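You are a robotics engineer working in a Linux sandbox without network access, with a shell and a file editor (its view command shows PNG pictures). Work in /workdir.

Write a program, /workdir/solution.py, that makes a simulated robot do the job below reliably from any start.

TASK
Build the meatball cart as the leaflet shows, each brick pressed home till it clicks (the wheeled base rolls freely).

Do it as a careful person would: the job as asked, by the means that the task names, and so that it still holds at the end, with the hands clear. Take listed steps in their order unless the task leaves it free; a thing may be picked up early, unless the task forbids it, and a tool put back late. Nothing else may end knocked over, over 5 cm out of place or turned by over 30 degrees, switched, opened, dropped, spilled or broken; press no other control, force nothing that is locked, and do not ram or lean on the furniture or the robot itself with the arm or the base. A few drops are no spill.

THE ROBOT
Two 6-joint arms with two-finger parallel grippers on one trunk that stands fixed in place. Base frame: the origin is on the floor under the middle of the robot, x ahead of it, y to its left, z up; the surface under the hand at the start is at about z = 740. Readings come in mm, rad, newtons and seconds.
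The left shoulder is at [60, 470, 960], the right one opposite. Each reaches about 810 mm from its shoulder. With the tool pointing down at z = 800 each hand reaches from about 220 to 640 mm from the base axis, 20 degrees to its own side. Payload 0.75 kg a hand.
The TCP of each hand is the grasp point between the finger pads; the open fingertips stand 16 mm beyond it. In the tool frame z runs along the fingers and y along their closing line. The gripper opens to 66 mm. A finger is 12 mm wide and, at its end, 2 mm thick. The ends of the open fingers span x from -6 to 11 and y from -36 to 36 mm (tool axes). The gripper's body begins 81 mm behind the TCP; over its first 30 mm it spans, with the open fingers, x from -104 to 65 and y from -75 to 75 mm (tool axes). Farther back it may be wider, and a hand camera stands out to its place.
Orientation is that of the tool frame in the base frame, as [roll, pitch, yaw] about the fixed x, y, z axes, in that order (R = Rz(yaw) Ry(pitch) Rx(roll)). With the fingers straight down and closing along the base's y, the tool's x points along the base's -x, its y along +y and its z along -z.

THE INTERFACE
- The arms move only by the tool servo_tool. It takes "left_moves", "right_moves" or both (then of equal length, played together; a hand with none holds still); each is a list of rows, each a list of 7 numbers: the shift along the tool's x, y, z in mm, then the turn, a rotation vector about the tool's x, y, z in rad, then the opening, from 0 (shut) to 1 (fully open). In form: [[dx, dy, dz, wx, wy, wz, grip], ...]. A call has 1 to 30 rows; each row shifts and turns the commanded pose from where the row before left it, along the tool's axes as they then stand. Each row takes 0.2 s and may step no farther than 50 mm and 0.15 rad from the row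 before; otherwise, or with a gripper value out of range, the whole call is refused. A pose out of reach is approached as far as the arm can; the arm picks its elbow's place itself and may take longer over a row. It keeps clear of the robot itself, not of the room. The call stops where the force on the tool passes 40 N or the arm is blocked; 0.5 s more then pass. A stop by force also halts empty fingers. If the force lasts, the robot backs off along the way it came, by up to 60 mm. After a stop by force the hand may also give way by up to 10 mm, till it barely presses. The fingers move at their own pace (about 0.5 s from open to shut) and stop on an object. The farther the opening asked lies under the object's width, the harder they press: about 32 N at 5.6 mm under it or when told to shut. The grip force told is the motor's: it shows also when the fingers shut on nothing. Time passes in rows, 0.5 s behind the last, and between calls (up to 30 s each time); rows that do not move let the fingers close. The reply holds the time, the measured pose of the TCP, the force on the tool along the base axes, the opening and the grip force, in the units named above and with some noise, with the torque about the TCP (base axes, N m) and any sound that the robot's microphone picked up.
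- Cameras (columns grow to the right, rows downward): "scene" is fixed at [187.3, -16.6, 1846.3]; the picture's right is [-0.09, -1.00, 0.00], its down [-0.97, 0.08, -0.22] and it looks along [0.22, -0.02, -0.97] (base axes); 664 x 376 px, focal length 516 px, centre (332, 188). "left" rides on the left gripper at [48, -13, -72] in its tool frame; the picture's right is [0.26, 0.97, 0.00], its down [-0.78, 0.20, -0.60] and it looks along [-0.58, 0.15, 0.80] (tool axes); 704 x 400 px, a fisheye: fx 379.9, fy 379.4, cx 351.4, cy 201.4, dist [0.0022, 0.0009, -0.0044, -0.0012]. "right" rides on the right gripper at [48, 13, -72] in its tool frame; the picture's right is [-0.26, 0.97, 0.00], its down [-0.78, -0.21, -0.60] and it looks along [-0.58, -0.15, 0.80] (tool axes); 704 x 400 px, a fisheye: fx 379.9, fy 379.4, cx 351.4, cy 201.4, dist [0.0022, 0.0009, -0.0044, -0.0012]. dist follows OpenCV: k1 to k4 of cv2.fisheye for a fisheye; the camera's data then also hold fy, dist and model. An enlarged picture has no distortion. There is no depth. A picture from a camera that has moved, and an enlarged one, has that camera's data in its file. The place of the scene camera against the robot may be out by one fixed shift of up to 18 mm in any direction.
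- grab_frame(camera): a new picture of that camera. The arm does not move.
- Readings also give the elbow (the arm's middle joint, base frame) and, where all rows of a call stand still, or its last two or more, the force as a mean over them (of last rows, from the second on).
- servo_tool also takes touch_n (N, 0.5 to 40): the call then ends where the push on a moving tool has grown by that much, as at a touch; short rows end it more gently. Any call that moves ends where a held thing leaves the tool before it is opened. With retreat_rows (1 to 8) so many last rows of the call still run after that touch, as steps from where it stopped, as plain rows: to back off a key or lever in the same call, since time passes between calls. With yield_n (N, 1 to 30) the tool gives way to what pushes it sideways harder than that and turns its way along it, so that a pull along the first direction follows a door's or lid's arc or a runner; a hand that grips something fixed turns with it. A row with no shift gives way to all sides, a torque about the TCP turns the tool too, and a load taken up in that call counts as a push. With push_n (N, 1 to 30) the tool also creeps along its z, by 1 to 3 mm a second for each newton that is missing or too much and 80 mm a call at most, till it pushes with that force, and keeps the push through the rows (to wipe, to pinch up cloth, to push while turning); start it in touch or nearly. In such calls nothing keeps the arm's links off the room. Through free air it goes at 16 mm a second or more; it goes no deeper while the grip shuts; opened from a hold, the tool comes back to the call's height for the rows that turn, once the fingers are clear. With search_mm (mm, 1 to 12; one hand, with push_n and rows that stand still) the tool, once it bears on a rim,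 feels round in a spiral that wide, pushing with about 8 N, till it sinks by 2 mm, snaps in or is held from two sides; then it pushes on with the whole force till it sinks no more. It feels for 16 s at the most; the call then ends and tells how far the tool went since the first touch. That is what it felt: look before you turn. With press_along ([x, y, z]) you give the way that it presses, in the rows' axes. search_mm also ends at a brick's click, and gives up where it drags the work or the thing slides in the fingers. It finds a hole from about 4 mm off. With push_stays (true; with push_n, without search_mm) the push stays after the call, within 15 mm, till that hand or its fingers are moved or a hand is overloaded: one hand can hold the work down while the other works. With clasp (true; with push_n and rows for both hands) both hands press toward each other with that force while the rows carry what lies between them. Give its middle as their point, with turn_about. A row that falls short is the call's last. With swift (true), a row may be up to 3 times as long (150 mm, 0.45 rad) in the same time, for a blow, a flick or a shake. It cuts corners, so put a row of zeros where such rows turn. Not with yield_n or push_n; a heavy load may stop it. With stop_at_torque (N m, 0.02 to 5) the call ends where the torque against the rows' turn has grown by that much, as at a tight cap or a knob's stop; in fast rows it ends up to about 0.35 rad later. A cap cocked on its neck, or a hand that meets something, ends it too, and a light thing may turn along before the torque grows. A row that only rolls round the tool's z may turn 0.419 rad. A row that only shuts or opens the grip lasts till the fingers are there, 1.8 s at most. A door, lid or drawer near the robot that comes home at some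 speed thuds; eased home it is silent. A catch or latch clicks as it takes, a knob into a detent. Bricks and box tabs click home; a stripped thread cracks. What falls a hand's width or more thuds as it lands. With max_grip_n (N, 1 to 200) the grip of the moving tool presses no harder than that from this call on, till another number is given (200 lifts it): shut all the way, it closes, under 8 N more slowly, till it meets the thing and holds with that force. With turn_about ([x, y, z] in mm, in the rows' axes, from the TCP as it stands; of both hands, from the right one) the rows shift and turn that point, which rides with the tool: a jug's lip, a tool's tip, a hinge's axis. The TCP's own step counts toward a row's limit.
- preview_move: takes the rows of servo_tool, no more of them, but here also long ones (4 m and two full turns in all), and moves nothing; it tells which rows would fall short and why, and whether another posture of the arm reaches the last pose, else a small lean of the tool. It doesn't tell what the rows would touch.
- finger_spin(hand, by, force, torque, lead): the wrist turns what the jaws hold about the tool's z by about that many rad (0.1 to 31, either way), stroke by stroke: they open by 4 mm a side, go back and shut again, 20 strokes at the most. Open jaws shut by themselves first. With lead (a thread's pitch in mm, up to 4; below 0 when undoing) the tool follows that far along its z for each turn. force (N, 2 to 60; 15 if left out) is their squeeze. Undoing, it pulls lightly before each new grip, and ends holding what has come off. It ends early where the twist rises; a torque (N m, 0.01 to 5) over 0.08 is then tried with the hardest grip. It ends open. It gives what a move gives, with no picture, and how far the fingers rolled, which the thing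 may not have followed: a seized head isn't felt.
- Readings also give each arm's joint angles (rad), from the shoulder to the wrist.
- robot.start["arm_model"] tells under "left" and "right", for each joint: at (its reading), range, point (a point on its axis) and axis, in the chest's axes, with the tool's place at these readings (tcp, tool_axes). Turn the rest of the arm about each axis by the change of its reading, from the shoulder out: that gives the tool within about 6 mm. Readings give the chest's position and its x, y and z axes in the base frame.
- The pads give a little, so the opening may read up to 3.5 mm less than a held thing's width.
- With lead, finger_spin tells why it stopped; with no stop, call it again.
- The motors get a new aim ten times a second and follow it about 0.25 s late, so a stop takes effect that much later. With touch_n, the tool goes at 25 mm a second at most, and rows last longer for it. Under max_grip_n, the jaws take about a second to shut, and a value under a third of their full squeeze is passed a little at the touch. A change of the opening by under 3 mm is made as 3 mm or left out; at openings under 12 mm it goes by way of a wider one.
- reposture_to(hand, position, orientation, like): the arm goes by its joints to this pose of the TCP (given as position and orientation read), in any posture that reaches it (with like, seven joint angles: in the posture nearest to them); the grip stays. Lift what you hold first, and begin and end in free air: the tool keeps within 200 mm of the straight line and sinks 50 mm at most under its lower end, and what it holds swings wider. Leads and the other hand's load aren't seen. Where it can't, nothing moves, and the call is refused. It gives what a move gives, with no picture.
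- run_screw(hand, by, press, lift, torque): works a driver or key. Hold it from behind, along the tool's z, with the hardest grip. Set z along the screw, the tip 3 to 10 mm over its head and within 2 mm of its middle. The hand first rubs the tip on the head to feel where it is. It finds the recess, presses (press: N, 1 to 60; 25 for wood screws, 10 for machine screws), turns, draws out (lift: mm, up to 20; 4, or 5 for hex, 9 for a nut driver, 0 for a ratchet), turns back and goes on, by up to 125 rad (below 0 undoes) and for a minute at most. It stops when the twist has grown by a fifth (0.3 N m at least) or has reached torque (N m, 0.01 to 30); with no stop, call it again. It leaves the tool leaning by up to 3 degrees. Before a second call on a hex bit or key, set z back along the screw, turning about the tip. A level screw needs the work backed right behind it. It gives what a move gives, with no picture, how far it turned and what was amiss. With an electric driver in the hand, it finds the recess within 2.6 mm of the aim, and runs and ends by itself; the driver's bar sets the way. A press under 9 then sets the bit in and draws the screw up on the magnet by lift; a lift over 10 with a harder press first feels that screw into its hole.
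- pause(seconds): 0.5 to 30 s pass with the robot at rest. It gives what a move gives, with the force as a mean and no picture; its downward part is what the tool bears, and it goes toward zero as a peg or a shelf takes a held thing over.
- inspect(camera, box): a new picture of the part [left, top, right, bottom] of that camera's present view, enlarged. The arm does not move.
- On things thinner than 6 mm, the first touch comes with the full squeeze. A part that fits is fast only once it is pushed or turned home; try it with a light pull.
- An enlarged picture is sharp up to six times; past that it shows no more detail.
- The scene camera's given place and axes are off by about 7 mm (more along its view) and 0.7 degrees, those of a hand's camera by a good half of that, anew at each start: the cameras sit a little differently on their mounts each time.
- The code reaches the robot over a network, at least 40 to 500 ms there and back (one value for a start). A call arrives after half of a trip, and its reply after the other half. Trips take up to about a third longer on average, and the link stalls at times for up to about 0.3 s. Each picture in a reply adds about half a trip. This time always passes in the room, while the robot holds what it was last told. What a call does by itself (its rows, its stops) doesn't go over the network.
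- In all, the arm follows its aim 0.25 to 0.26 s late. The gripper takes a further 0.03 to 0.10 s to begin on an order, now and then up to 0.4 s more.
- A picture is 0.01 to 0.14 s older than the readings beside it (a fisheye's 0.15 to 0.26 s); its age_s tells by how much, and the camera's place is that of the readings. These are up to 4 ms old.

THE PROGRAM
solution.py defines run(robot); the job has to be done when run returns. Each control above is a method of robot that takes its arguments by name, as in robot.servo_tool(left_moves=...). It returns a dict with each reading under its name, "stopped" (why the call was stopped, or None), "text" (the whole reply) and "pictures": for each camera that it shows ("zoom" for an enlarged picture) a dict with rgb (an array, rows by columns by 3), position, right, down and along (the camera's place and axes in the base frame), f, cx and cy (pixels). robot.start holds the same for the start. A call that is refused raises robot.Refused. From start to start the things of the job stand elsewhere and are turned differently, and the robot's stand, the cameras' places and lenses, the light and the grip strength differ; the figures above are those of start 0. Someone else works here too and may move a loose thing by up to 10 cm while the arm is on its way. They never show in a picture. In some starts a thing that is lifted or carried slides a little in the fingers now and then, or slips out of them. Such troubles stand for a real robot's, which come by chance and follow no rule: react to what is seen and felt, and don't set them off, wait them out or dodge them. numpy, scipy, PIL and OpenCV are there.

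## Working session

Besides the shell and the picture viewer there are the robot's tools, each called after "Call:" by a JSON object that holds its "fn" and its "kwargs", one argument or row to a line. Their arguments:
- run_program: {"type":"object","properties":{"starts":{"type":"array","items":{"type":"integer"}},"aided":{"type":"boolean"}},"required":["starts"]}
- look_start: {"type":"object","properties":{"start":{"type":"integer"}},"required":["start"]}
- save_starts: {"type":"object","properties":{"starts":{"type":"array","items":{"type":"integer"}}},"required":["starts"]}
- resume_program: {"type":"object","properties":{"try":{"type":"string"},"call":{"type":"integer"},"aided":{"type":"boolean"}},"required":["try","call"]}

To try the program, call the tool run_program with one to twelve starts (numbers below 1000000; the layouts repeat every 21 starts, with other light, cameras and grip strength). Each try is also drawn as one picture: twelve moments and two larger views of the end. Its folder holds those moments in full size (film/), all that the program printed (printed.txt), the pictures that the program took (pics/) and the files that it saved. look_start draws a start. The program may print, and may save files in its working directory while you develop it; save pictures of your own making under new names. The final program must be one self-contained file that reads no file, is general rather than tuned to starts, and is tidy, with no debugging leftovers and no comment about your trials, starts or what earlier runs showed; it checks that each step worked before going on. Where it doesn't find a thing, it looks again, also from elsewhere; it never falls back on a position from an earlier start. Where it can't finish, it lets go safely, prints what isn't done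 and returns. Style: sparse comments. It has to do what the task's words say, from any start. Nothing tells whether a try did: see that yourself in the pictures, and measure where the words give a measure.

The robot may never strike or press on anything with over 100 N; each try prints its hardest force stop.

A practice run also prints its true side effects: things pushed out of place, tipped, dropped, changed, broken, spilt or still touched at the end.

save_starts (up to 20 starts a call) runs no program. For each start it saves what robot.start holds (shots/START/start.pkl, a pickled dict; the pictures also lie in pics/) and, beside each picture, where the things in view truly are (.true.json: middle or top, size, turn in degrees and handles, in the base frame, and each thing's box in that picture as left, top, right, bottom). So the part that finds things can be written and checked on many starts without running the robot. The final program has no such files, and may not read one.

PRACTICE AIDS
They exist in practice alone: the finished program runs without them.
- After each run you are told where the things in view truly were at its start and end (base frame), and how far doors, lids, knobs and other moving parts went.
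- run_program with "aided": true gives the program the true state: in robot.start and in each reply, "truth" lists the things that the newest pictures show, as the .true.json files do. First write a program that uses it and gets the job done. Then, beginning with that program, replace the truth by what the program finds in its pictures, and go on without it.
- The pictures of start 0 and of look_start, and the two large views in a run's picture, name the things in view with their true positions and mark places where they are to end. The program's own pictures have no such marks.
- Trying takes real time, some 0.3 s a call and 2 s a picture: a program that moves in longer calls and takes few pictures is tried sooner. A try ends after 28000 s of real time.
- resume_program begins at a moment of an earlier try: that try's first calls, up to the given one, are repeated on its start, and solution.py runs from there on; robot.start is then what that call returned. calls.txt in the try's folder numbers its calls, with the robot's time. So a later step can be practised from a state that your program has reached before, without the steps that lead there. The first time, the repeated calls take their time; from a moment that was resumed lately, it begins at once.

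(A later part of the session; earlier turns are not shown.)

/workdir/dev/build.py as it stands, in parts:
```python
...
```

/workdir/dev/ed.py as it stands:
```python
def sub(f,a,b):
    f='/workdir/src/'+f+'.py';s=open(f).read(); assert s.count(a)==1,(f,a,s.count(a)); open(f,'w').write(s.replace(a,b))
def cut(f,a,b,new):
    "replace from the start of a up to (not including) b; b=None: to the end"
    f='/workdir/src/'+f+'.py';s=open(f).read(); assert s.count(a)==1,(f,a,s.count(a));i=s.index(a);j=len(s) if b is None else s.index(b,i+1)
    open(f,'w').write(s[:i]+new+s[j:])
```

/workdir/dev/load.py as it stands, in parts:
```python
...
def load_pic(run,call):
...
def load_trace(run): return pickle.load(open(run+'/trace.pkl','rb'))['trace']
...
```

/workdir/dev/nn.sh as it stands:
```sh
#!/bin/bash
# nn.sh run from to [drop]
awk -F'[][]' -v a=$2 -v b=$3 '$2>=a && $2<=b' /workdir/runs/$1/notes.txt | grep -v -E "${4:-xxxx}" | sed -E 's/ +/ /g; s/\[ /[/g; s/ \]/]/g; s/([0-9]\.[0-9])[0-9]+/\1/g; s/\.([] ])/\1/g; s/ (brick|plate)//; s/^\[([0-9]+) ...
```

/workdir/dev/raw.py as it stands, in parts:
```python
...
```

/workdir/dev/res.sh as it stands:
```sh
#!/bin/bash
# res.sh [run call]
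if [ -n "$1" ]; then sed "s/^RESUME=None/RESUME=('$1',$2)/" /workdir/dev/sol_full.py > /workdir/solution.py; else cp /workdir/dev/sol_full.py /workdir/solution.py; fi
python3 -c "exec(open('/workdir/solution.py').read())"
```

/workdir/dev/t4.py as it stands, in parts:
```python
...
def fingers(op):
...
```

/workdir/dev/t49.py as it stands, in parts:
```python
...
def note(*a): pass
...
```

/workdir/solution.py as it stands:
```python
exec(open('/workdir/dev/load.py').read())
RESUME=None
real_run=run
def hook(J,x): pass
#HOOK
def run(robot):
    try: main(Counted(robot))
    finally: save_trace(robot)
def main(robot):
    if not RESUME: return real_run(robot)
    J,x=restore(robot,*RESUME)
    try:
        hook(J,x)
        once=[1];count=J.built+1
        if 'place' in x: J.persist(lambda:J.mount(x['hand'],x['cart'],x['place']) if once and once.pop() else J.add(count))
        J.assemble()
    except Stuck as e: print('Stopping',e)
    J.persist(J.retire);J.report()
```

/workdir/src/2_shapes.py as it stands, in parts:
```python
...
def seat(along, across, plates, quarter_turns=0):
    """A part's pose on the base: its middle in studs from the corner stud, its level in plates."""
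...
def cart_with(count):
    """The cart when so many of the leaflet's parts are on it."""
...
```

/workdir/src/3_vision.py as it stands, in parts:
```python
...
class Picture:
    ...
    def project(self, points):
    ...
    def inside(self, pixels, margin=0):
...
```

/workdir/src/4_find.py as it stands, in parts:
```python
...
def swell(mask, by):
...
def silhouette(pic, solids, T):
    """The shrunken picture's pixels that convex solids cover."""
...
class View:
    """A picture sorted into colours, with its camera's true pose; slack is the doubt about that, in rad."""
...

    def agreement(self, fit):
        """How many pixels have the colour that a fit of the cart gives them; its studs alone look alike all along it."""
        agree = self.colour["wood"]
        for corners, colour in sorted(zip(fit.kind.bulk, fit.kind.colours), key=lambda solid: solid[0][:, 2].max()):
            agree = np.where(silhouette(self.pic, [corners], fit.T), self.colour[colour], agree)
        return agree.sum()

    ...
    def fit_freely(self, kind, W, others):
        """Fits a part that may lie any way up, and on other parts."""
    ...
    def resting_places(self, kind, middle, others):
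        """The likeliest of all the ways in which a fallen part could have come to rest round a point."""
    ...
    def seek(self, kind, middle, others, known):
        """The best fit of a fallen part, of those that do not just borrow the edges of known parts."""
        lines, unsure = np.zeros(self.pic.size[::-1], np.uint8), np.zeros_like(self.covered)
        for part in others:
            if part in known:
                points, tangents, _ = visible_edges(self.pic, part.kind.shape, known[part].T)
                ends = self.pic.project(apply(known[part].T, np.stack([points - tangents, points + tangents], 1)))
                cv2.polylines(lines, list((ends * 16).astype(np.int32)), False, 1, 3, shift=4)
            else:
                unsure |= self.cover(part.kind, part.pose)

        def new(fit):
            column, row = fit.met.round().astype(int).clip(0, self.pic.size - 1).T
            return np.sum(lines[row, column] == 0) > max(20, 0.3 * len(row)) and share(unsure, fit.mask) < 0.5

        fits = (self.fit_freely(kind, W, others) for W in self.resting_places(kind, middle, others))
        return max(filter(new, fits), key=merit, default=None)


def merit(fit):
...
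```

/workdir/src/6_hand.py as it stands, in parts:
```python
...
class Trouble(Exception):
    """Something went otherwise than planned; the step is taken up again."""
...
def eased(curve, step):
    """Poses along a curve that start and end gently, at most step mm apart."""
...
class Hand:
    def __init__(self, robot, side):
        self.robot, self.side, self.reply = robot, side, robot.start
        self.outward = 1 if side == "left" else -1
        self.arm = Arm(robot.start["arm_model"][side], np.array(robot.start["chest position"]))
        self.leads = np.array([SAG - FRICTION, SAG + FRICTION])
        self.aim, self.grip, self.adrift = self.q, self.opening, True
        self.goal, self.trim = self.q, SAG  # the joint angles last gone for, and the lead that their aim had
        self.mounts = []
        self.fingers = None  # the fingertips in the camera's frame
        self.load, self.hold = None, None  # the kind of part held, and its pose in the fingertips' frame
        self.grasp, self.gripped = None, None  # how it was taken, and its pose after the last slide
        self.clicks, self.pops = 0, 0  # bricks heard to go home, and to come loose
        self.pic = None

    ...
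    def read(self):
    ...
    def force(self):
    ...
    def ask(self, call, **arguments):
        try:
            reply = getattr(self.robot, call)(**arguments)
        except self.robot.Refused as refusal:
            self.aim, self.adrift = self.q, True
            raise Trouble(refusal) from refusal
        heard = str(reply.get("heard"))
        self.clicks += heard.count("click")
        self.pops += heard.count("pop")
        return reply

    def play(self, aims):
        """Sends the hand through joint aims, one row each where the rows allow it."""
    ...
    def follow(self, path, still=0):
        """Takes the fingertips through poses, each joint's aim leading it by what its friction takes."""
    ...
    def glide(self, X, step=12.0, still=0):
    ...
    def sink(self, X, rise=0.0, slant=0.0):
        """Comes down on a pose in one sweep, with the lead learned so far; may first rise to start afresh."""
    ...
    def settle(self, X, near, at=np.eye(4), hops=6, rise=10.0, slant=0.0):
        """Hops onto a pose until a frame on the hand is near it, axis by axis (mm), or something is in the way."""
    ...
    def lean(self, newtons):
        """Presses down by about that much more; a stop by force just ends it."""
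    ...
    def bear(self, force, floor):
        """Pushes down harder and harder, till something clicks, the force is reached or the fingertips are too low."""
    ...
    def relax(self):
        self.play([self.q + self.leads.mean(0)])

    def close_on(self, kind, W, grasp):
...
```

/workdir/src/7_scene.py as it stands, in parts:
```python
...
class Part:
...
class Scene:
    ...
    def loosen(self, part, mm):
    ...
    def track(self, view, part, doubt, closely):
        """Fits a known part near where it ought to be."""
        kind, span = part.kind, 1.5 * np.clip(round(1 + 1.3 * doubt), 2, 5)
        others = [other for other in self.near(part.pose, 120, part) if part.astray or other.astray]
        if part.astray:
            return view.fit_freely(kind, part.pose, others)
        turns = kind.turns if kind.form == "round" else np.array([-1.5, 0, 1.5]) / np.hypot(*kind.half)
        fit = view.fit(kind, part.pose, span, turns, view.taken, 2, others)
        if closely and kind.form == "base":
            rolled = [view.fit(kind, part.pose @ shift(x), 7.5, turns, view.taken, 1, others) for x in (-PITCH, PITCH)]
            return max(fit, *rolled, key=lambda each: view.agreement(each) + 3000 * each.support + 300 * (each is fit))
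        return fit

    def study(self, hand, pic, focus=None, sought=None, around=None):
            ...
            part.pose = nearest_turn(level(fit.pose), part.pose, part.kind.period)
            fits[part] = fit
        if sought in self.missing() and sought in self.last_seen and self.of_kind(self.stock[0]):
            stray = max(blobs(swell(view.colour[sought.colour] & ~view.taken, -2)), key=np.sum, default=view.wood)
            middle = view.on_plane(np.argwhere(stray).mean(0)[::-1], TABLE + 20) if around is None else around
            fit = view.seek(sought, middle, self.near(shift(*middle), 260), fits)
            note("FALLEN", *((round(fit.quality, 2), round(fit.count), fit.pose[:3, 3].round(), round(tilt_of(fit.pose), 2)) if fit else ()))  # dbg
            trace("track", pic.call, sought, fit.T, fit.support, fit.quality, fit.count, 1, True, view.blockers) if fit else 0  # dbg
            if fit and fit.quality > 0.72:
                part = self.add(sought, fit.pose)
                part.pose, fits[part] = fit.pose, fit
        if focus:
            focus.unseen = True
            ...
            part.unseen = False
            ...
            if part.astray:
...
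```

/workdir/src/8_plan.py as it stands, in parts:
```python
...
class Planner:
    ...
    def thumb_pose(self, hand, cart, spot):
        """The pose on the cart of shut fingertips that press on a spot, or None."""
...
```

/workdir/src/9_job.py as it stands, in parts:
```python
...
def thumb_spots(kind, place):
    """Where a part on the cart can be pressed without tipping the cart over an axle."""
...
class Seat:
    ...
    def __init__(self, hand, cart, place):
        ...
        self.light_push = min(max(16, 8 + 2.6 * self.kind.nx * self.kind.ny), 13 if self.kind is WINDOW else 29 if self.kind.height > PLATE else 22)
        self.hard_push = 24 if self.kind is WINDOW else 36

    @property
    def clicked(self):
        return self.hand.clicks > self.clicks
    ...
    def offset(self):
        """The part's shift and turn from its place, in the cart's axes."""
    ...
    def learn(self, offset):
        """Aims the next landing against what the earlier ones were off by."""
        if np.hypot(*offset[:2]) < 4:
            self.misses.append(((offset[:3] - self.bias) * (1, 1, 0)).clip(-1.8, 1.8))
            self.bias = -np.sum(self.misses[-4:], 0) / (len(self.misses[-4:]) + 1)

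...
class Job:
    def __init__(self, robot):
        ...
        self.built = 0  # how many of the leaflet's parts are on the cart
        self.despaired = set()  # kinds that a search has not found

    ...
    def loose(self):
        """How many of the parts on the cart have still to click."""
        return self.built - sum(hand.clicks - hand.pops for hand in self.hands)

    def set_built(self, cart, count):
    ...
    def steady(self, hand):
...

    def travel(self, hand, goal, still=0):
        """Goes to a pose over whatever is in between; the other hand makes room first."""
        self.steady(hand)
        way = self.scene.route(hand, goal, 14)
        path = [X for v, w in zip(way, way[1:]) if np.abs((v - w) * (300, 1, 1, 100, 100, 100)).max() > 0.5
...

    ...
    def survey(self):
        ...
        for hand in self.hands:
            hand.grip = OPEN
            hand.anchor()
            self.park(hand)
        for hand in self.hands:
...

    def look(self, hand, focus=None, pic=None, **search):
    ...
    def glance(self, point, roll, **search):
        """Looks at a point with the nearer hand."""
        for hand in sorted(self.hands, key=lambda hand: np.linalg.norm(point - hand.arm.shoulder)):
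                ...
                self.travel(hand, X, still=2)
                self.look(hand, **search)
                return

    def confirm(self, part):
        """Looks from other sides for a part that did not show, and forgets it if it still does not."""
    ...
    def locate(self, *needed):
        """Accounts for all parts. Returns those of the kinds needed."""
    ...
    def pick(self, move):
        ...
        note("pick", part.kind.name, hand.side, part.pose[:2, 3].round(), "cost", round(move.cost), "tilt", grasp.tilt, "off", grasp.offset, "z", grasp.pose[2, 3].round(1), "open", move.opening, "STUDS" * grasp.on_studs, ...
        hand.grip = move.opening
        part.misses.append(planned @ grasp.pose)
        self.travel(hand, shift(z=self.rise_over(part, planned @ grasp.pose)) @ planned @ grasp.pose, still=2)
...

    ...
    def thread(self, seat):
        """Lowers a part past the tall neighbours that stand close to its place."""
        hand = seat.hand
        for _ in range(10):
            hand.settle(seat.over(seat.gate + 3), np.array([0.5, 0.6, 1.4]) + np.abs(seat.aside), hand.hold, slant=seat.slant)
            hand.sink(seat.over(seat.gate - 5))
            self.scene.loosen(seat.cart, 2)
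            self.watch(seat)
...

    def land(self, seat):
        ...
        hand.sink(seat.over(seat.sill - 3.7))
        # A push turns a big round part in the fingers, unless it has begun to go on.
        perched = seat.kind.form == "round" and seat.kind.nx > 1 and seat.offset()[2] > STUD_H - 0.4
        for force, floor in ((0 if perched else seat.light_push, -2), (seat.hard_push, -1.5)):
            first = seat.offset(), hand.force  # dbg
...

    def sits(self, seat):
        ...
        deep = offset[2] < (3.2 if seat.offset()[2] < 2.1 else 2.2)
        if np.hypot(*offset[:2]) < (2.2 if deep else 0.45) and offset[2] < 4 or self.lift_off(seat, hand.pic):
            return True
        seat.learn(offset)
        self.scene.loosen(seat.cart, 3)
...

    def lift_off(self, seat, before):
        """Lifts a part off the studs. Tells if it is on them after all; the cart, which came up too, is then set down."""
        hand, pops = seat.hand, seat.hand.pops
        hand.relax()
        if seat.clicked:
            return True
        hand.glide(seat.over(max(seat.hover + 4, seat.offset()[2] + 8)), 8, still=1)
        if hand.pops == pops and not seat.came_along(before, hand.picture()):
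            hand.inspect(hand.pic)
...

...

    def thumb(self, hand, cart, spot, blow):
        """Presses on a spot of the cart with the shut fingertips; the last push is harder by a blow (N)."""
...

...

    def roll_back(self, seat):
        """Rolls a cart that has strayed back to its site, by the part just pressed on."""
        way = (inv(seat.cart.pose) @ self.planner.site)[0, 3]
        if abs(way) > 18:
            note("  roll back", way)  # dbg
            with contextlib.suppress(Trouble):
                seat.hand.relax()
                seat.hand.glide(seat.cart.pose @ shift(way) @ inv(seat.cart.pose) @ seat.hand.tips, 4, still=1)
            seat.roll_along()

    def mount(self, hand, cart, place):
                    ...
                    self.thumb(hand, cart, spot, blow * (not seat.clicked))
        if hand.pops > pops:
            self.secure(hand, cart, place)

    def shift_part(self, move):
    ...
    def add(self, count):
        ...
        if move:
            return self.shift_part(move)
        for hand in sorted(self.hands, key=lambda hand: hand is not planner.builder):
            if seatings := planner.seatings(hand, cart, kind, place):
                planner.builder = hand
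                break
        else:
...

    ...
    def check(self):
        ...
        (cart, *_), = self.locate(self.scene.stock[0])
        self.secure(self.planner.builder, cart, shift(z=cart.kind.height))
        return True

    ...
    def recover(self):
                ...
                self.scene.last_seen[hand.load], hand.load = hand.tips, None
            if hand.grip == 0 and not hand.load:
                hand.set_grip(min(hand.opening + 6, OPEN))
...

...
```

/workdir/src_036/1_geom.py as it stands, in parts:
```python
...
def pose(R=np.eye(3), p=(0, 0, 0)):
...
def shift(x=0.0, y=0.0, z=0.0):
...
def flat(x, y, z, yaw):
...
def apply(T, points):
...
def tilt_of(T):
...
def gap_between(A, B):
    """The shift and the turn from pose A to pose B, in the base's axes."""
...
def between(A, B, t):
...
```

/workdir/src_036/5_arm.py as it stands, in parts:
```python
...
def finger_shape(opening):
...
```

```bash
cd /workdir && rm -rf src_038 && cp -r src src_038 && cat > /tmp/e.py <<'EOF'
exec(open('/workdir/dev/ed.py').read())
sub('6_hand','''        self.clicks, self.pops = 0, 0  # bricks heard to go home, and to come loose
''','''        self.clicks, self.pops = 0, 0  # bricks heard to go home and stay so, and bricks heard to come loose
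''')
sub('6_hand','''        self.clicks += heard.count("click")
''','''        self.clicks += heard.count("click") - heard.count("pop")
''')
sub('6_hand','''        self.play([self.q + self.leads.mean(0)])
''','''        with contextlib.suppress(Trouble):
            self.play([self.q + self.leads.mean(0)])
''')
sub('9_job','sum(hand.clicks - hand.pops for hand in self.hands)','sum(hand.clicks for hand in self.hands)')
sub('9_job','''    def travel(self, hand, goal, still=0):
        """Goes to a pose over whatever is in between; the other hand makes room first."""
        self.steady(hand)
''','''    def travel(self, hand, goal, still=2, grip=None):
        """Goes to a pose over whatever is in between; the other hand makes room first."""
        self.steady(hand)
        hand.grip = hand.grip if grip is None else grip
''')
s=open('/workdir/src/9_job.py').read()
import re
s=re.sub(r'(self\.travel\(.*), still=2\)',r'\1)',s)
open('/workdir/src/9_job.py','w').write(s)
sub('9_job','''                hand.grip = OPEN
                self.travel(hand, X)
''','''                self.travel(hand, X, grip=OPEN)
''')
sub('9_job','''        hand.grip = move.opening
''','')
sub('9_job','''planned @ grasp.pose)) @ planned @ grasp.pose)''','''planned @ grasp.pose)) @ planned @ grasp.pose, grip=move.opening)''')
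sub('9_job','if hand.grip == 0 and not hand.load:','if hand.grip == 0 and not hand.load and hand.opening > 3:')
# net loss only
sub('9_job','''        hand, pops = seat.hand, seat.hand.pops
        hand.relax()
        if seat.clicked:
            return True
''','''        hand = seat.hand
        hand.relax()
        if seat.clicked:
            return True
''')
sub('9_job','if hand.pops == pops and not seat.came_along','if hand.clicks == seat.clicks and not seat.came_along')
# perched
sub('9_job','''        # A push turns a big round part in the fingers, unless it has begun to go on.
        perched = seat.kind.form == "round" and seat.kind.nx > 1 and seat.offset()[2] > STUD_H - 0.4
''','''        perched = seat.offset()[2] > seat.perch
''')
sub('9_job','''        self.hard_push = 24 if self.kind is WINDOW else 36
''','''        self.hard_push = 24 if self.kind is WINDOW else 36
        # Some parts are pushed only once they have begun to go on; a push turns a round one in the fingers.
        self.perch = STUD_H - (0.75 if self.kind is WINDOW else 0.4 if self.kind.form == "round" else -99)
''')
sub('9_job','''        if np.hypot(*offset[:2]) < (2.2 if deep else 0.45) and offset[2] < 4 or self.lift_off(seat, hand.pic):
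            return True
''','''        square = np.hypot(*offset[:2]) < (2.2 if deep else 0.45) and np.hypot(*offset[3:5]) < 0.1
        if square and offset[2] < min(4, seat.perch + 0.1) or self.lift_off(seat, hand.pic):
            return True
''')
sub('9_job','''        """Aims the next landing against what the earlier ones were off by."""
''','''        """Aims the next landing against what the earlier ones were off by."""
        self.perch += 0.05
''')
cut('9_job','    def thumb(self, hand, cart, spot, blow):','    def roll_back(self','''    def touch(self, hand, cart, spot):
        """Sets the shut fingertips on a spot of the cart. Returns their pose on it, or None if they cannot get there."""
        T = None if cart.unseen else self.planner.thumb_pose(hand, cart, spot)
        if T is not None:
            self.travel(hand, shift(z=STUD_H + 20) @ cart.pose @ T, still=3, grip=0.0)
            hand.settle(shift(z=STUD_H + 7) @ cart.pose @ T, (1.2, 1.2, 2))
            hand.sink(cart.pose @ T)
        return T

    def withdraw(self, hand, cart):
        hand.relax()
        hand.glide(shift(z=25) @ hand.tips, 8, still=1)
        self.scene.loosen(cart, 3)
        self.look(hand, cart)

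    def thumb(self, hand, cart, spot, blow):
        """Presses on a spot of the cart with the shut fingertips; the last push is harder by a blow (N)."""
        clicks, T = hand.clicks, self.touch(hand, cart, spot)
        if T is None:
            return
        floor = (cart.pose @ T)[2, 3] - 4
        hand.bear(38, floor)
        if hand.clicks > clicks:
            hand.bear(hand.force[2] + 6, floor)
        elif hand.force[2] > 20 and blow:
            hand.lean(blow)
        note("  thumb", spot, gap_between(cart.pose @ T, hand.tips)[:3], hand.force, "CLICK" * (hand.clicks - clicks))  # dbg
        self.withdraw(hand, cart)

    def spots(self, near):
        """Where the cart can be pressed, the nearest to a point of it first."""
        spots = [spot for _, kind, place in LEAFLET[:self.built] for spot in thumb_spots(kind, place)]
        return sorted(spots or [DECK * EZ], key=lambda spot: np.linalg.norm(spot - near))

    def secure(self, hand, cart, near):
        """Presses on the cart's parts till all that came loose have clicked again."""
        for spot in self.spots(near):
            if self.loose > 0:
                self.confirm(cart)
                self.thumb(hand, cart, spot, 0)

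    def strayed(self, cart):
        """How far the cart has to roll to be back at its site."""
        return (inv(cart.pose) @ self.planner.site)[0, 3]

    def tow(self, hand, cart):
        """Rolls the cart back to its site under the shut fingertips. Tells if they could get at it."""
        for spot in self.spots(cart.kind.height * EZ):
            T, way = self.touch(hand, cart, spot), shift(self.strayed(cart))
            if T is not None:
                note("tow", spot, way[0, 3], gap_between(cart.pose @ T, hand.tips)[:3], hand.force)  # dbg
                hand.bear(9, (cart.pose @ T)[2, 3] - 2)
                start = shift(z=-4) @ hand.tips
                hand.follow(eased(lambda t: between(start, cart.pose @ way @ inv(cart.pose) @ start, t), 4), still=1)
                cart.pose = cart.pose @ way
                note("  towed", gap_between(cart.pose @ T, hand.tips)[:3], hand.force)  # dbg
                self.withdraw(hand, cart)
                note("  left", self.strayed(cart))  # dbg
                return True

''')
sub('9_job','''        way = (inv(seat.cart.pose) @ self.planner.site)[0, 3]
''','''        way = self.strayed(seat.cart)
''')
sub('9_job','''            with contextlib.suppress(Trouble):
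                seat.hand.relax()
''','''            seat.hand.relax()
            with contextlib.suppress(Trouble):
''')
sub('9_job','''        if hand.pops > pops:
            self.secure(hand, cart, place)
''','''        if not seat.clicked and self.has_fallen(place):
            raise Trouble(f"the {seat.kind.name} has come off")
        if hand.pops > pops:
            self.secure(hand, cart, place[:3, 3])

    def has_fallen(self, place):
        """Whether the cart looks as it did before the last part went on; that part is then missing again."""
        (cart, *_), = self.locate(self.scene.stock[0])
        hand = self.glance((cart.pose @ place)[:3, 3], 0.0, focus=cart)
        if not hand or cart.unseen:
            return False
        view = self.scene.view(hand, hand.pic)
        without, whole = (view.agreement(cart_with(self.built + n), inv(view.camera) @ cart.pose) for n in (-1, 0))
        note("  there?", whole - without)  # dbg
        if without > whole + 30:
            self.scene.last_seen[STOCK[self.built]] = cart.pose @ place
            self.set_built(cart, self.built - 1)
            return True
''')
sub('9_job','self.secure(self.planner.builder, cart, shift(z=cart.kind.height))','self.secure(self.planner.builder, cart, cart.kind.height * EZ)')
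sub('9_job','''        """Looks at a point with the nearer hand."""''','''        """Looks at a point with the nearer hand that can, and returns that hand."""''')
sub('9_job','''                self.look(hand, **search)
                return
''','''                self.look(hand, **search)
                return hand
''')
sub('9_job','''            return self.shift_part(move)
        for hand in sorted''','''            return self.shift_part(move)
        if abs(self.strayed(cart)) > 25 and self.tows < 8 and self.tow(planner.builder, cart):
            self.tows += 1
            return False
        for hand in sorted''')
sub('9_job','''        self.despaired = set()''','''        self.tows = 0
        self.despaired = set()''')
sub('4_find','''    def agreement(self, fit):
        """How many pixels have the colour that a fit of the cart gives them; its studs alone look alike all along it."""''','''    def agreement(self, kind, T):
        """How many pixels have the colour that the cart at a pose gives them; its studs alone look alike all along it."""''')
sub('4_find','zip(fit.kind.bulk, fit.kind.colours)','zip(kind.bulk, kind.colours)')
sub('4_find','silhouette(self.pic, [corners], fit.T), self.colour[colour]','silhouette(self.pic, [corners], T), self.colour[colour]')
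sub('7_scene','view.agreement(each)','view.agreement(kind, each.T)')
EOF
python3 /tmp/e.py && python3 dev/build.py && cat dev/sv.py; cat dev/t47.py
```

```text
undefined: set()
unused: [] []
2346 lines, longest 148
# offline survey from a run's raw pictures
exec(open('/workdir/dev/load.py').read())
def offline(run,learn=True):
    run=sorted(glob.glob(f'/workdir/runs/{run}*'))[0];s=int(run.split('start')[-1])
    class R: start=pickle.load(open(f'/workdir/shots/{s}/start.pkl','rb'))
    J=Job(R);calls=[int(l.split()[0]) for l in open(run+'/calls.txt') if 'inspect' in l][:16];shots=[]
    for n,h in enumerate(J.hands):
        m=inv(h.read)@Picture(R.start['pictures'][h.side]).T;h.mounts=[twist(m)];pics=[]
        for c in calls[8*n:8*n+8]:
            p=load_pic(run,c);p.q=h.arm.angles(p.T@inv(m));p.opening=65.9;pics.append(p)
        h.find_fingers(pics);h.pic=pics[-1];shots+=[(h,p) for p in pics]
    if learn: J.scene.learn(shots)
    return J,shots,s
exec(open('/workdir/dev/load.py').read())
import sys
def labels(count): return [BASE.colour]*5+[k.colour for _,k,_ in LEAFLET[:count]]
def paint(view,kind,cols,T):
    lab=np.full(view.covered.shape,-1)
    for n in sorted(range(len(kind.bulk)),key=lambda n:kind.bulk[n][:,2].max()):
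        lab[silhouette(view.pic,[kind.bulk[n]],T)]=list(COLOURS).index(cols[n])
    return lab
res=[]
for run in sys.argv[1:]:
  for d in sorted(glob.glob(f'/workdir/runs/{run}*')):
    TR=load_trace(d);R={t[1]:t[3] for t in TR if t[0]=='reply'}
    cand=[t for t in TR if t[0]=='track' and t[9] and (not isinstance(t[3],str) or t[3]==BASE.name)]
    for t in cand:
        count=0 if isinstance(t[3],str) else t[3]
        if t[5]>0.75 and t[2]%3: continue
        pic=load_pic(d,t[2]);r=R[max(c for c in R if c<t[2])]
        side=[a[3] for a in TR if a[0]=='absorb' and a[2]==t[2]]
        if not side: continue
        bl=[(finger_shape(r[side[0]+'_opening']),t[10][0][1])]+[(BYNAME[n[0]].shape,T) for n,T in t[10][1:] if n]
        kind=cart_with(count);cam=flat(0,0,TABLE,0)@inv(t[4])
        view=View(pic,cam,0.01,bl,0.);stack=np.array([*view.colour.values()][:len(COLOURS)])
        fits=[view.fit(kind,flat(x,0,TABLE,0),4.5,np.array([-1.5,0,1.5])/70,view.taken,1) for x in (0,-16,16)]
        labs=[paint(view,kind,labels(count),f.T).clip(0) for f in fits]
        ag=[np.take_along_axis(stack,l[None],0)[0] for l in labs]
        row=[d[-11:],t[2],count,fits[0].support,fits[0].count]
        for n in (1,2):
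            diff=(labs[0]!=labs[n])&~view.covered
            row+=[fits[n].support,fits[n].count,diff.sum(),(ag[0][diff].sum()-int(ag[n][diff].sum())),(inv(fits[0].T)@fits[n].T)[0,3]]
        res.append(row)
pickle.dump(res,open(f'/tmp/t47_{sys.argv[1]}.pkl','wb'))
```

```bash
cd /workdir && cat > /tmp/e.py <<'EOF'
exec(open('/workdir/dev/ed.py').read())
sub('9_job','''        # Some parts are pushed only once they have begun to go on; a push turns a round one in the fingers.
        self.perch = STUD_H - (0.75 if self.kind is WINDOW else 0.4 if self.kind.form == "round" else -99)
''','''        # They, and the big round parts that a push turns in the fingers, are pushed only from below this height.
        big_round = self.kind.form == "round" and self.kind.nx > 1
        self.perch = STUD_H - 0.75 if self.kind is WINDOW else STUD_H - 0.4 if big_round else np.inf
''')
EOF
python3 /tmp/e.py; cat > dev/t52.py <<'EOF'
exec(open('/workdir/dev/load.py').read())
import sys,collections
res=collections.defaultdict(lambda:[[],[]])
for run in sys.argv[1:]:
  for d in sorted(glob.glob(f'/workdir/runs/{run}*')):
    TR=load_trace(d);R={t[1]:t[3] for t in TR if t[0]=='reply'}
    cand=[t for t in TR if t[0]=='track' and not isinstance(t[3],str) and len(t[10])==1 and t[6]>0.5]
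    for t in cand:
        count=t[3]
        pic=load_pic(d,t[2]);r=R[max(c for c in R if c<t[2])]
        side=[a[3] for a in TR if a[0]=='absorb' and a[2]==t[2]]
        if not side: continue
        bl=[(finger_shape(r[side[0]+'_opening']),t[10][0][1])]
        view=View(pic,flat(0,0,TABLE,0)@inv(t[4]),0.01,bl,0.)
        for n,col in((count,0),(count+1,1)):
            if n>len(LEAFLET): continue
            m=silhouette(pic,STOCK[n].bulk,t[4]@LEAFLET[n-1][2])
            if (m&~view.covered).sum()<0.7*m.sum() or m.sum()<150 or not pic.inside(pic.project(apply(t[4]@LEAFLET[n-1][2],(0,0,10)))): continue
            res[n][col].append((view.agreement(cart_with(n),t[4])-view.agreement(cart_with(n-1),t[4]))/(m&~view.covered).sum())
for n in sorted(res): print(n,STOCK[n].name.ljust(24),*[(len(v),np.percentile(v,(0,10,50,90,100))) if v else None for v in res[n]])
EOF
time python3 dev/t52.py 038 037_start1
```

```text
1 blue 2x4 brick           (13, array([0.89, 0.91, 0.97, 0.98, 0.99])) None
2 blue 2x4 brick           (12, array([0.94, 0.95, 0.98, 0.99, 0.99])) (6, array([-0.99, -0.99, -0.99, -0.43, -0.25]))
3 white 1x4 brick          (17, array([0.29, 0.71, 0.86, 0.93, 0.94])) (8, array([-0.97, -0.79, -0.16,  0.06,  0.21]))
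4 green round brick        (13, array([0.65, 0.99, 0.99, 1.  , 1.  ])) (17, array([-0.99, -0.99, -0.96, -0.68, -0.49]))
5 yellow 3x4 plate         (24, array([0.44, 0.89, 0.97, 0.98, 0.99])) (10, array([-0.98, -0.95, -0.94, -0.91, -0.84]))
6 yellow 3x4 plate         (25, array([0.63, 0.88, 0.97, 0.98, 0.99])) (12, array([-0.99, -0.98, -0.95, -0.36,  0.97]))
7 grey round brick         (11, array([0.77, 0.8 , 0.84, 0.86, 0.89])) (13, array([-0.96, -0.96, -0.94, -0.73, -0.03]))
8 black 2x2 plate          (13, array([0.64, 0.71, 0.77, 0.79, 0.81])) (11, array([-0.67, -0.66, -0.61, -0.52, -0.43]))
9 white round brick        (11, array([0.83, 0.84, 0.95, 0.95, 0.96])) (3, array([-0.96, -0.95, -0.93, -0.75, -0.7 ]))
10 orange 2x2 brick         (12, array([0.58, 0.63, 0.82, 0.88, 0.91])) (1, array([-0.77, -0.77, -0.77, -0.77, -0.77]))
11 red 1x1 round brick      (13, array([-0.81,  0.42,  0.5 ,  0.59,  0.69])) (4, array([-0.95, -0.94, -0.91, -0.77, -0.71]))
12 brown 1x1 round brick    (14, array([-0.87, -0.71,  0.19,  0.34,  0.37])) (7, array([-0.96, -0.95, -0.91, -0.72, -0.62]))
13 window frame             (10, array([0.87, 0.9 , 0.94, 0.98, 0.98])) (4, array([-0.97, -0.97, -0.97, -0.97, -0.97]))
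14 window frame             (14, array([0.08, 0.5 , 0.88, 0.96, 0.97])) (1, array([-0.93, -0.93, -0.93, -0.93, -0.93]))
15 red 2x8 plate            (9, array([0.94, 0.96, 0.98, 0.99, 0.99])) (11, array([-0.75, -0.71, -0.66,  0.04,  0.35]))
16 white 2x2 brick          (11, array([0.44, 0.69, 0.9 , 0.92, 0.92])) (9, array([-0.97, -0.95, -0.94, -0.93, -0.92]))
17 red sloped brick         (9, array([0.19, 0.2 , 0.22, 0.24, 0.24])) (7, array([-0.38, -0.28, -0.18,  0.11,  0.13]))
18 red sloped brick         (5, array([0.03, 0.04, 0.07, 0.23, 0.23])) (10, array([-0.56, -0.55, -0.51, -0.46, -0.35]))
19 yellow round brick       (9, array([0.86, 0.86, 0.89, 0.9 , 0.9 ])) (4, array([-0.92, -0.92, -0.81, -0.65, -0.63]))
real	0m9.180s
user	0m8.494s
sys	0m0.406s
```

```bash
cd /workdir && sed -i 's|^for n in sorted(res): print|            v=res[n][col][-1]\n            if (v<0.05 if col==0 else v>0.3): print(d[-11:],t[2],n,col,round(v,2))\nfor n in []: print|' dev/t52.py && python3 dev/t52.py 038 037_start1; grep -n "thumb\|heard\|TROUBLE\|DONE" runs/038_start32/notes.txt | tail -22 | cut -c1-150;  ls runs/038_start32/*.pkl runs/038_start26/*.pkl | sed 's/.*start//' | tr '\n' ' '
```

```text
038_start22 347 6 1 0.97
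038_start26 587 12 0 -0.73
038_start26 607 12 0 -0.87
038_start26 623 12 0 -0.66
038_start26 637 12 0 -0.54
038_start30 699 15 1 0.35
038_start30 884 18 0 0.03
037_start17 517 11 0 -0.81
34:[73] TROUBLE the blue 2x4 brick needs another grip
47:[90] heard click
51:[95] DONE 0 blue 2x4 brick loose 0 cpu 37
84:[146] heard click
88:[151] DONE 1 blue 2x4 brick loose 0 cpu 42
103:[171] heard click
107:[176] DONE 2 white 1x4 brick loose 0 cpu 43
130:[206] heard click
134:[211] DONE 3 green round brick loose 0 cpu 51
158:[249] heard click
162:[265]   thumb [-40.    0.   57.2] [-1.5   1.08 -0.63] [ 8.7  0.6 38.5] 
163:[266] DONE 4 yellow 3x4 plate loose 0 cpu 54
182:[291] TROUBLE the yellow 3x4 plate was not where it had been
199:[309] heard thud, thud
204:[313] TROUBLE the yellow 3x4 plate was not where it had been
26/ck_139.pkl 26/ck_161.pkl 26/ck_197.pkl 26/ck_218.pkl 26/ck_233.pkl 26/ck_239.pkl 26/ck_271.pkl 26/ck_293.pkl 26/ck_355.pkl 26/ck_388.pkl 26/ck_403.pkl 26/ck_424.pkl 26/ck_438.pkl 26/ck_460.pkl 26/ck_473.pkl 26/ck_494.pkl 26/ck_515.pkl 26/ck_522.pkl 26/ck_55.pkl 26/ck_551.pkl 26/ck_558.pkl 26/ck_61.pkl 26/ck_664.pkl 26/ck_92.pkl 26/ck_98.pkl 26/trace.pkl 32/ck_117.pkl 32/ck_151.pkl 32/ck_157.pkl 32/ck_176.pkl 32/ck_196.pkl 32/ck_211.pkl 32/ck_218.pkl 32/ck_266.pkl 32/ck_70.pkl 32/ck_80.pkl 32/ck_95.pkl 32/trace.pkl 
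```

```bash
cd /workdir && bash dev/nn.sh 038_start22 335 352 ; bash dev/nn.sh 037_start17 505 520; python3 dev/show.py 038_start22 347 037_start17 517 o
```

```text
335 look yellow 3x4 (0.8, 229)
336 at [-0.1 3.4 2.3] [3 -1 4]
337 at [-0.0 -0.3 0.1] [-6 6 9]
338 shut 46.7 32.0
340 held 0.7 204 [0.5 -0.0 0.2 -0.2 -0.1 0.0] | slid 0.7 
340 look 
340 mount yellow 3x4 gate 4.3 [0 0 0] roll -1.2
343 held 0.7 203 [0.5 -0.0 0.2 -0.2 0.0 0] | slid 0.7 
343 look cart (0.7, 142)
344 TROUBLE the grip is lost
344 LOST yellow 3x4 40.3 [518.1 500.4 801.6]
347 FALLEN 0.9 194 [512 506 802] 3.1
347 look 
347 pick yellow 3x4 left [512 506] cost 33 tilt -2.3 off 0 z 3.2 open 61.6 ASTRAY
349 look yellow 3x4 (0.7, 134)
350 at [3.0 -0.5 -0.0] [2 -2 4]
351 at [-0.1 -4.6 -2.2] [-7 2 4]
352 at [0.6 -1.5 -1.1] [-8 2 5]
505 at [-1.7 -0.7 -2.2] [-10 7 6]
506 at [-0.2 -0.5 -2.3] [-12 8 5]
507 at [-0.4 0.0 0.3] [-10 7 5]
508 shut 14.4 32.7
510 held 0.7 20 [-0.5 -0.1 0.0 -0.0 0.2 0.6] | slid 0.8 [-1.3 0.1 1.5 0.0 1.6 -0.3]
510 SLID [-1.3 0.1 1.5 0.0 1.6 -0.3]
510 look 
510 put brown 1x1 round [370 80] 0.0
512 held 0.8 22 [-0.0 0.0 0.0 0 -0.0 -0.0] | slid 0.8 [-0.4 0.1 0.6 0.0 -0.9 -0.3]
512 look 
513 down [-0.4 0.0 0.1 -0.0 0.0 0.1] [-5.4 11.7 8]
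517 look brown 1x1 round (0.8, 47)
517 pick brown 1x1 round left [369 78] cost 5 tilt -0.0 off 2 z 9.7 open 29.6 
519 look brown 1x1 round (0.6, 39)
520 at [-2.2 0.7 -2.9] [-2 3 4]
```

View /tmp/s.png

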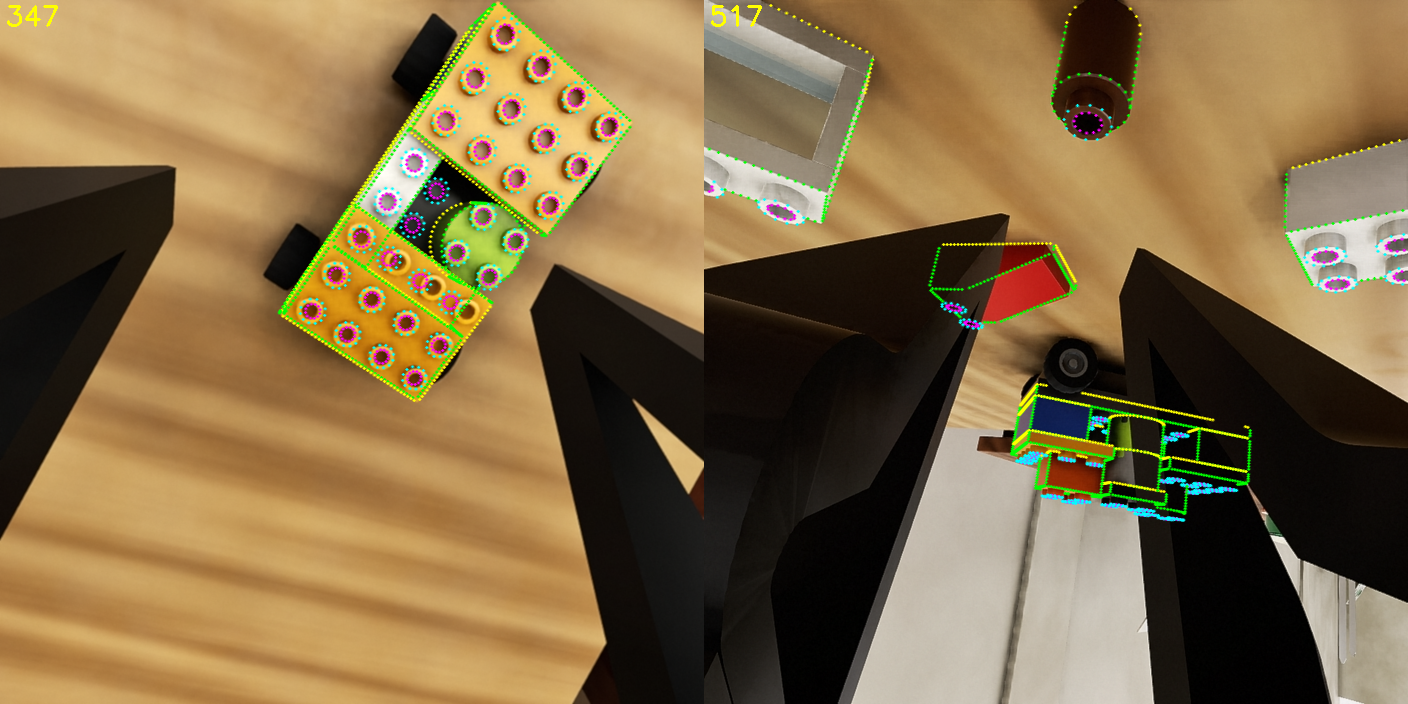

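```bash
cd /workdir && bash dev/nn.sh 038_start22 347 450 "held|look"; python3 dev/raw.py 038_start22 343 380
```

```text
347 FALLEN 0.9 194 [512 506 802] 3.1
347 pick yellow 3x4 left [512 506] cost 33 tilt -2.3 off 0 z 3.2 open 61.6 ASTRAY
350 at [3.0 -0.5 -0.0] [2 -2 4]
351 at [-0.1 -4.6 -2.2] [-7 2 4]
352 at [0.6 -1.5 -1.1] [-8 2 5]
353 shut 46.7 32.1
355 put yellow 3x4 [512 354] 1.3
357 SLID [-3.2 -0.5 7.0 -0.0 3.2 0.2]
358 down [1.4 3.1 -1.4 0.5 -0.2 -0.5] [-18.8 0.1 12.7]
362 weak 0.2 0.2 25
362 gone: yellow 3x4 [511 351] 362
364 FALLEN 0.8 180 [525 373 750] 3.1
364 pick yellow 3x4 left [524 373] cost 34 tilt -2.4 off 0 z 0.9 open 61.6 ASTRAY
367 at [0.6 0.5 -2.8] [-14 -1 6]
368 at [0.7 1.0 0.5] [-10 1 5]
369 shut 46.4 32.0
371 put yellow 3x4 [502 354] 1.3
375 down [-0.7 -0.6 -0.5 -0.1 0.0 -0.3] [-17.3 0.2 13.2]
379 weak 0.3 0.2 31
379 gone: yellow 3x4 [503 355] 379
381 found: yellow 3x4 [515 375] -> [515 375] 0.9 381
381 pick yellow 3x4 left [516 375] cost 8 tilt -0.0 off -6 z 0.8 open 61.6 
384 at [-0.3 0.8 0.4] [0 0 10]
385 shut 46.7 32.0
387 mount yellow 3x4 gate 4.3 [0 0 0] roll -1.2
389 weak 0.3 1.0 91
389 TROUBLE the cart is not where it was
389 put yellow 3x4 [570 370] 0.0
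392 down [1 0.8 0.5 -0.0 -0.2 0.3] [2.3 -0.2 13.3]
398 pick yellow 3x4 left [569 369] cost 8 tilt -0.0 off -6 z 0.8 open 61.6 
401 at [-0.1 0.7 0.3] [3 -1 10]
402 shut 46.7 32.7
404 mount yellow 3x4 gate 4.3 [0 0 0] roll -1.2
414 land [0.2 -0.8 3.7] 9.3 -> [1.4 -0.7 3.3] 22.4 
415 eased [1.3 -0.9 3.5] 8.5 
416 seen [-1.7 -1.6 3.4 0.1 -0.2 -0.4] 0.7 132
419 along -0.0 8979
428 land [2.8 2.1 3.9] 9.0 -> [3.5 2.3 3.4] 22.0 
429 eased [3.6 2.3 3.5] 12.0 
430 seen [1.3 1.0 3.6 -0.0 0.0 -0.2] 0.7 155
433 along -0.0 9113
441 land [2.4 0.7 3.7] 9.7 -> [2.6 1.2 3.1] 22.4 
442 eased [2.2 1 3.3] 7.3 
443 seen [1.8 0.0 3.5 0.2 0.1 -0.1] 0.7 139
446 along -0.0 9075
11
```

View /tmp/s.png

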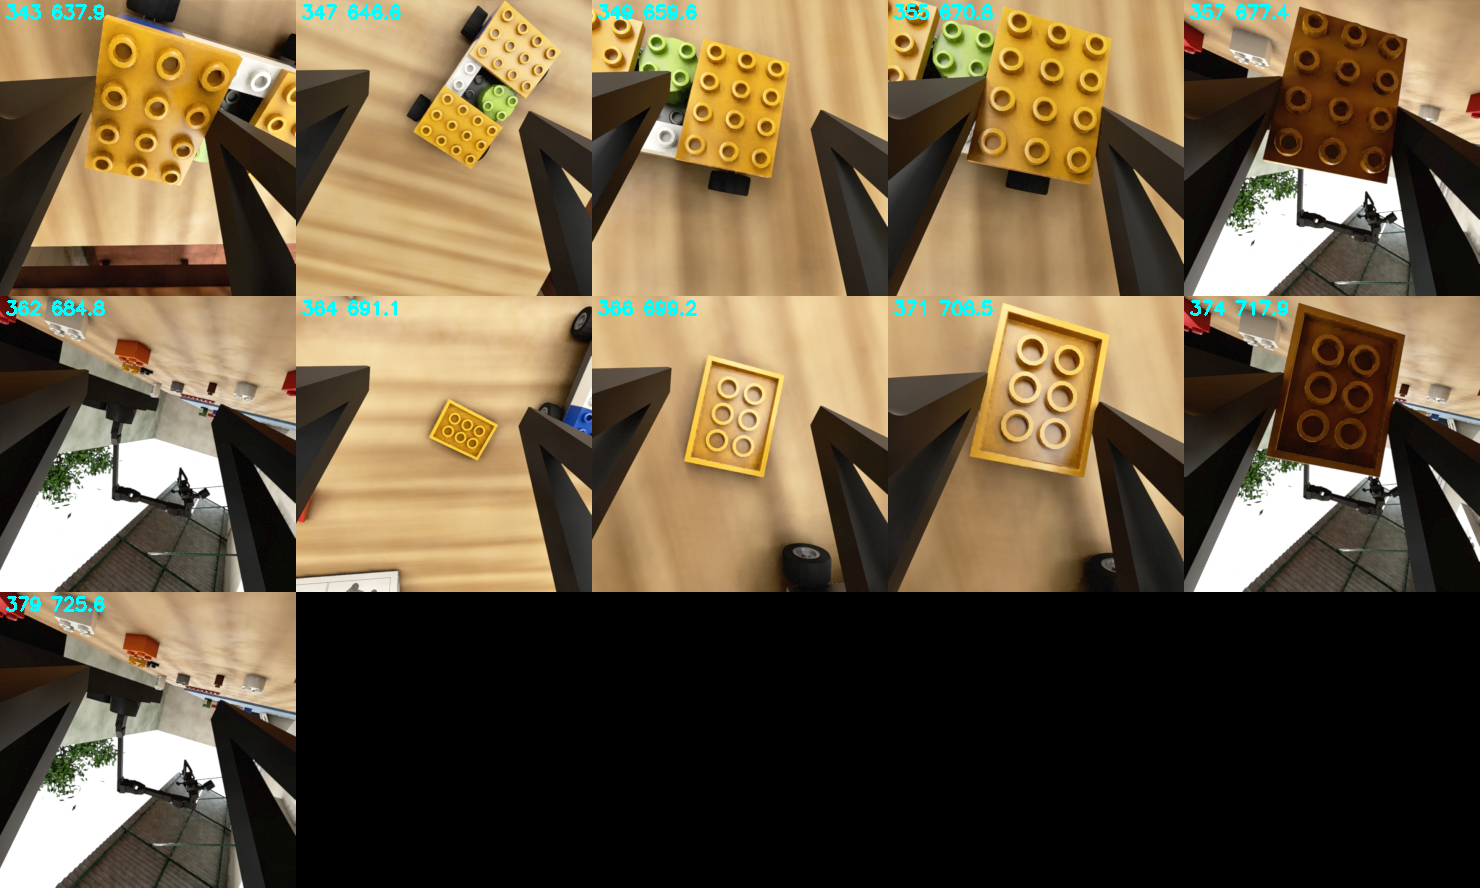

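```bash
cd /workdir && cat dev/t46.py; cat > /tmp/t.py <<'EOF'
exec(open('/workdir/dev/load.py').read())
d='/workdir/runs/038_start22';TR=load_trace(d);R={t[1]:t[3] for t in TR if t[0]=='reply'}
ts=[t for t in TR if t[0]=='track' and t[2]==347];t=[t for t in ts if not isinstance(t[3],str)][0]
pic=load_pic(d,347);bl=[(finger_shape(65.9),t[10][0][1])]
W=flat(0,0,TABLE,0);view=View(pic,W@inv(t[4]),0.01,bl,0.);cart=Part(cart_with(5),W)
fit=view.fit(cart.kind,W,3,np.array([-1.5,0,1.5])/70,view.taken,1);view.taken|=swell(fit.mask,2)
for W in view.resting_places(COUNTER,np.array([40,0,800]),[cart])[:14]:
    f=view.fit_freely(COUNTER,W,[cart]);print(W[:3,3].round(1),round(tilt_of(W),2),'->',f.pose[:3,3].round(1),round(tilt_of(f.pose),2),np.round([f.support,f.match,f.count,f.quality,merit(f)],2))
EOF
python3 /tmp/t.py
```

```text
exec(open('/workdir/dev/load.py').read())
import re,sys
os.chdir('/tmp')
def note(*a):
    if a[0]=='FALLEN': print('   ',*a)
class R: pass
for run,kind,calls in [('029_start6',WINDOW,(706,854,888,1034,1048)),('029_start15',GREEN,(203,)),('028_start11',GREY,(347,)),('027_start7',GREY,(470,))]:
    d='/workdir/runs/'+run;TR=load_trace(d)
    ck=max(c for c in (int(f.split('_')[-1][:-4]) for f in glob.glob(d+'/ck_*.pkl')) if c<calls[0])
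    for c in calls:
        u=_U(open(f'{d}/ck_{ck}.pkl','rb'));u.robot=R();J,x=u.load()
        side=[l for l in open(d+'/calls.txt') if l.split()[0]==str(c)][0]
        h=J.hands['right' in side];h.load=None
        pic=load_pic(d,c);pic.q=h.arm.angles(pic.T@inv(from_twist(np.median(h.mounts,0))));pic.opening=65.9
        S=J.scene
        if kind not in S.missing(): S.remove(S.of_kind(kind)[0])
        f=[t for t in TR if t[0]=='track' and t[2]==c][-1]
        W=h.arm.tips(pic.q)@inv(h.fingers)@f[4];S.last_seen[kind]=W
        for p in S.parts: S.loosen(p,3)
        t0=time.process_time();print(run,c,'was',round(f[6],2),W[:3,3].round())
        fits=S.study(h,pic,sought=kind,around=np.r_[W[:2,3],760]);print('    ',[p.kind.name for p in fits],round(time.process_time()-t0,1))
[ 40.   -2.5 793. ] 0.0 -> [ 39.1  -2.  792.6] 0.01 [  0.87   1.   248.7    0.87   3.45]
[ 40.   -2.5 803.7] 3.14 -> [ 39.2  -2.4 799. ] 3.1 [  0.94   1.   162.18   0.9    3.22]
[ 17.5 -10.  803.7] 3.14 -> [ 17.8 -11.  808.2] 3.08 [  0.67   0.72 120.71   0.49   1.61]
[ 37.5  -2.5 803.7] 3.14 -> [ 39.2  -2.4 799. ] 3.1 [  0.94   1.   162.18   0.9    3.21]
[ 40.   -2.5 793. ] 0.0 -> [ 39.1  -2.  792.6] 0.01 [  0.87   1.   248.7    0.87   3.45]
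[ 37.5  -2.5 803.7] 3.14 -> [ 39.2  -2.4 799.3] 3.1 [  0.94   1.   198.61   0.94   3.52]
[-15.9 -10.  809.4] 2.99 -> [-16.2  -9.9 806.8] 2.99 [ 0.39  0.43 69.57  0.17  0.48]
[ 25.  -26.9 824.8] 1.57 -> [ 24.6 -30.5 821.6] 1.6 [ 0.43  0.87 44.84  0.26  0.67]
[ 32.5 -10.  793. ] 0.0 -> [ 31.3 -10.  792.3] 0.0 [  0.56   0.94 158.45   0.52   1.86]
[ 27.8 -30.  824.8] 1.57 -> [ 27.2 -25.7 822.2] 1.6 [ 0.5   1.   54.73  0.5   1.36]
[ 13.6 -23.6 816.8] 1.57 -> [ 11.9 -22.4 814.2] 1.58 [ 0.26  0.49 29.92  0.11  0.25]
[ -1.9 -22.7 819.2] 1.44 -> [ -1.  -20.4 815.9] 1.45 [ 0.24  0.21 35.91  0.05  0.12]
[-15.9 -10.  809.4] 2.99 -> [-15.8 -11.4 813.2] 3.05 [  0.64   0.43 136.7    0.28   0.95]
[ 50.3 -23.5 824.8] 1.57 -> [ 45.8 -26.2 821.7] 1.58 [ 0.13  0.95 26.05  0.09  0.21]
```

```bash
cd /workdir && cat > /tmp/e.py <<'EOF'
exec(open('/workdir/dev/ed.py').read())
sub('4_find','''        return max(filter(new, fits), key=merit, default=None)''','''        return max((fit for fit in fits if fit.quality > 0.72 and new(fit)),
                   key=lambda fit: fit.quality * np.sqrt(fit.count), default=None)''')
sub('7_scene','if fit and fit.quality > 0.72:','if fit:')
EOF
python3 /tmp/e.py; python3 dev/t46.py 2>&1 | cut -c1-140; bash dev/nn.sh 038_start32 240 270 "held|look"; bash dev/res.sh 038_start48 792
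```

```text
029_start6 706 was 0.55 [505. 434. 855.]
    FALLEN
     ['white 2x2 brick', 'red sloped brick', 'red sloped brick', 'cart'] 2.5
029_start6 854 was 0.79 [548. 408. 877.]
    FALLEN
     [] 1.2
029_start6 888 was 0.88 [547. 409. 877.]
    FALLEN
     [] 1.9
029_start6 1034 was 0.72 [410. 391. 820.]
    FALLEN
     ['red sloped brick', 'cart'] 2.4
029_start6 1048 was 0.69 [459. 437. 790.]
    FALLEN
     ['cart'] 3.8
029_start15 203 was 0.94 [485. 231. 773.]
    FALLEN 0.94 104 [485. 231. 773.] 0.01
     ['brown 1x1 round brick', 'red 1x1 round brick', 'yellow 3x4 plate', 'cart', 'green round brick'] 2.0
028_start11 347 was 0.92 [ 301. -100.  723.]
    FALLEN
     [] 2.7
027_start7 470 was 0.79 [466. 396. 790.]
    FALLEN
     [] 3.4
244 land [-0.4 0.6 3.0] 7.7 -> [-0.5 0.2 2.5] 21.6 
245 eased [-0.5 0.2 2.5] 11.5 
246 seen [0.1 0.0 2.8 -0.2 0.5 0.1] 0.8 126
249 heard click
249 hard [-0.0 0.3 2.6] 11.5 -> [1.9 0.3 -0.9] 27.3 CLICK
250 home [1.0 0.2 -0.8] 29.2
265 thumb [-40 0 57.2] [-1.5 1.0 -0.6] [8.7 0.6 38.5] 
266 DONE 4 yellow 3x4 loose 0 cpu 54
266 pick yellow 3x4 right [395 -296] cost 14 tilt 0.6 off 0 z 3.7 open 61.6 
269 at [-2.1 0.2 1] [-13 -5 6]
270 at [-0.9 0.1 0.7] [-15 -7 8]
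```

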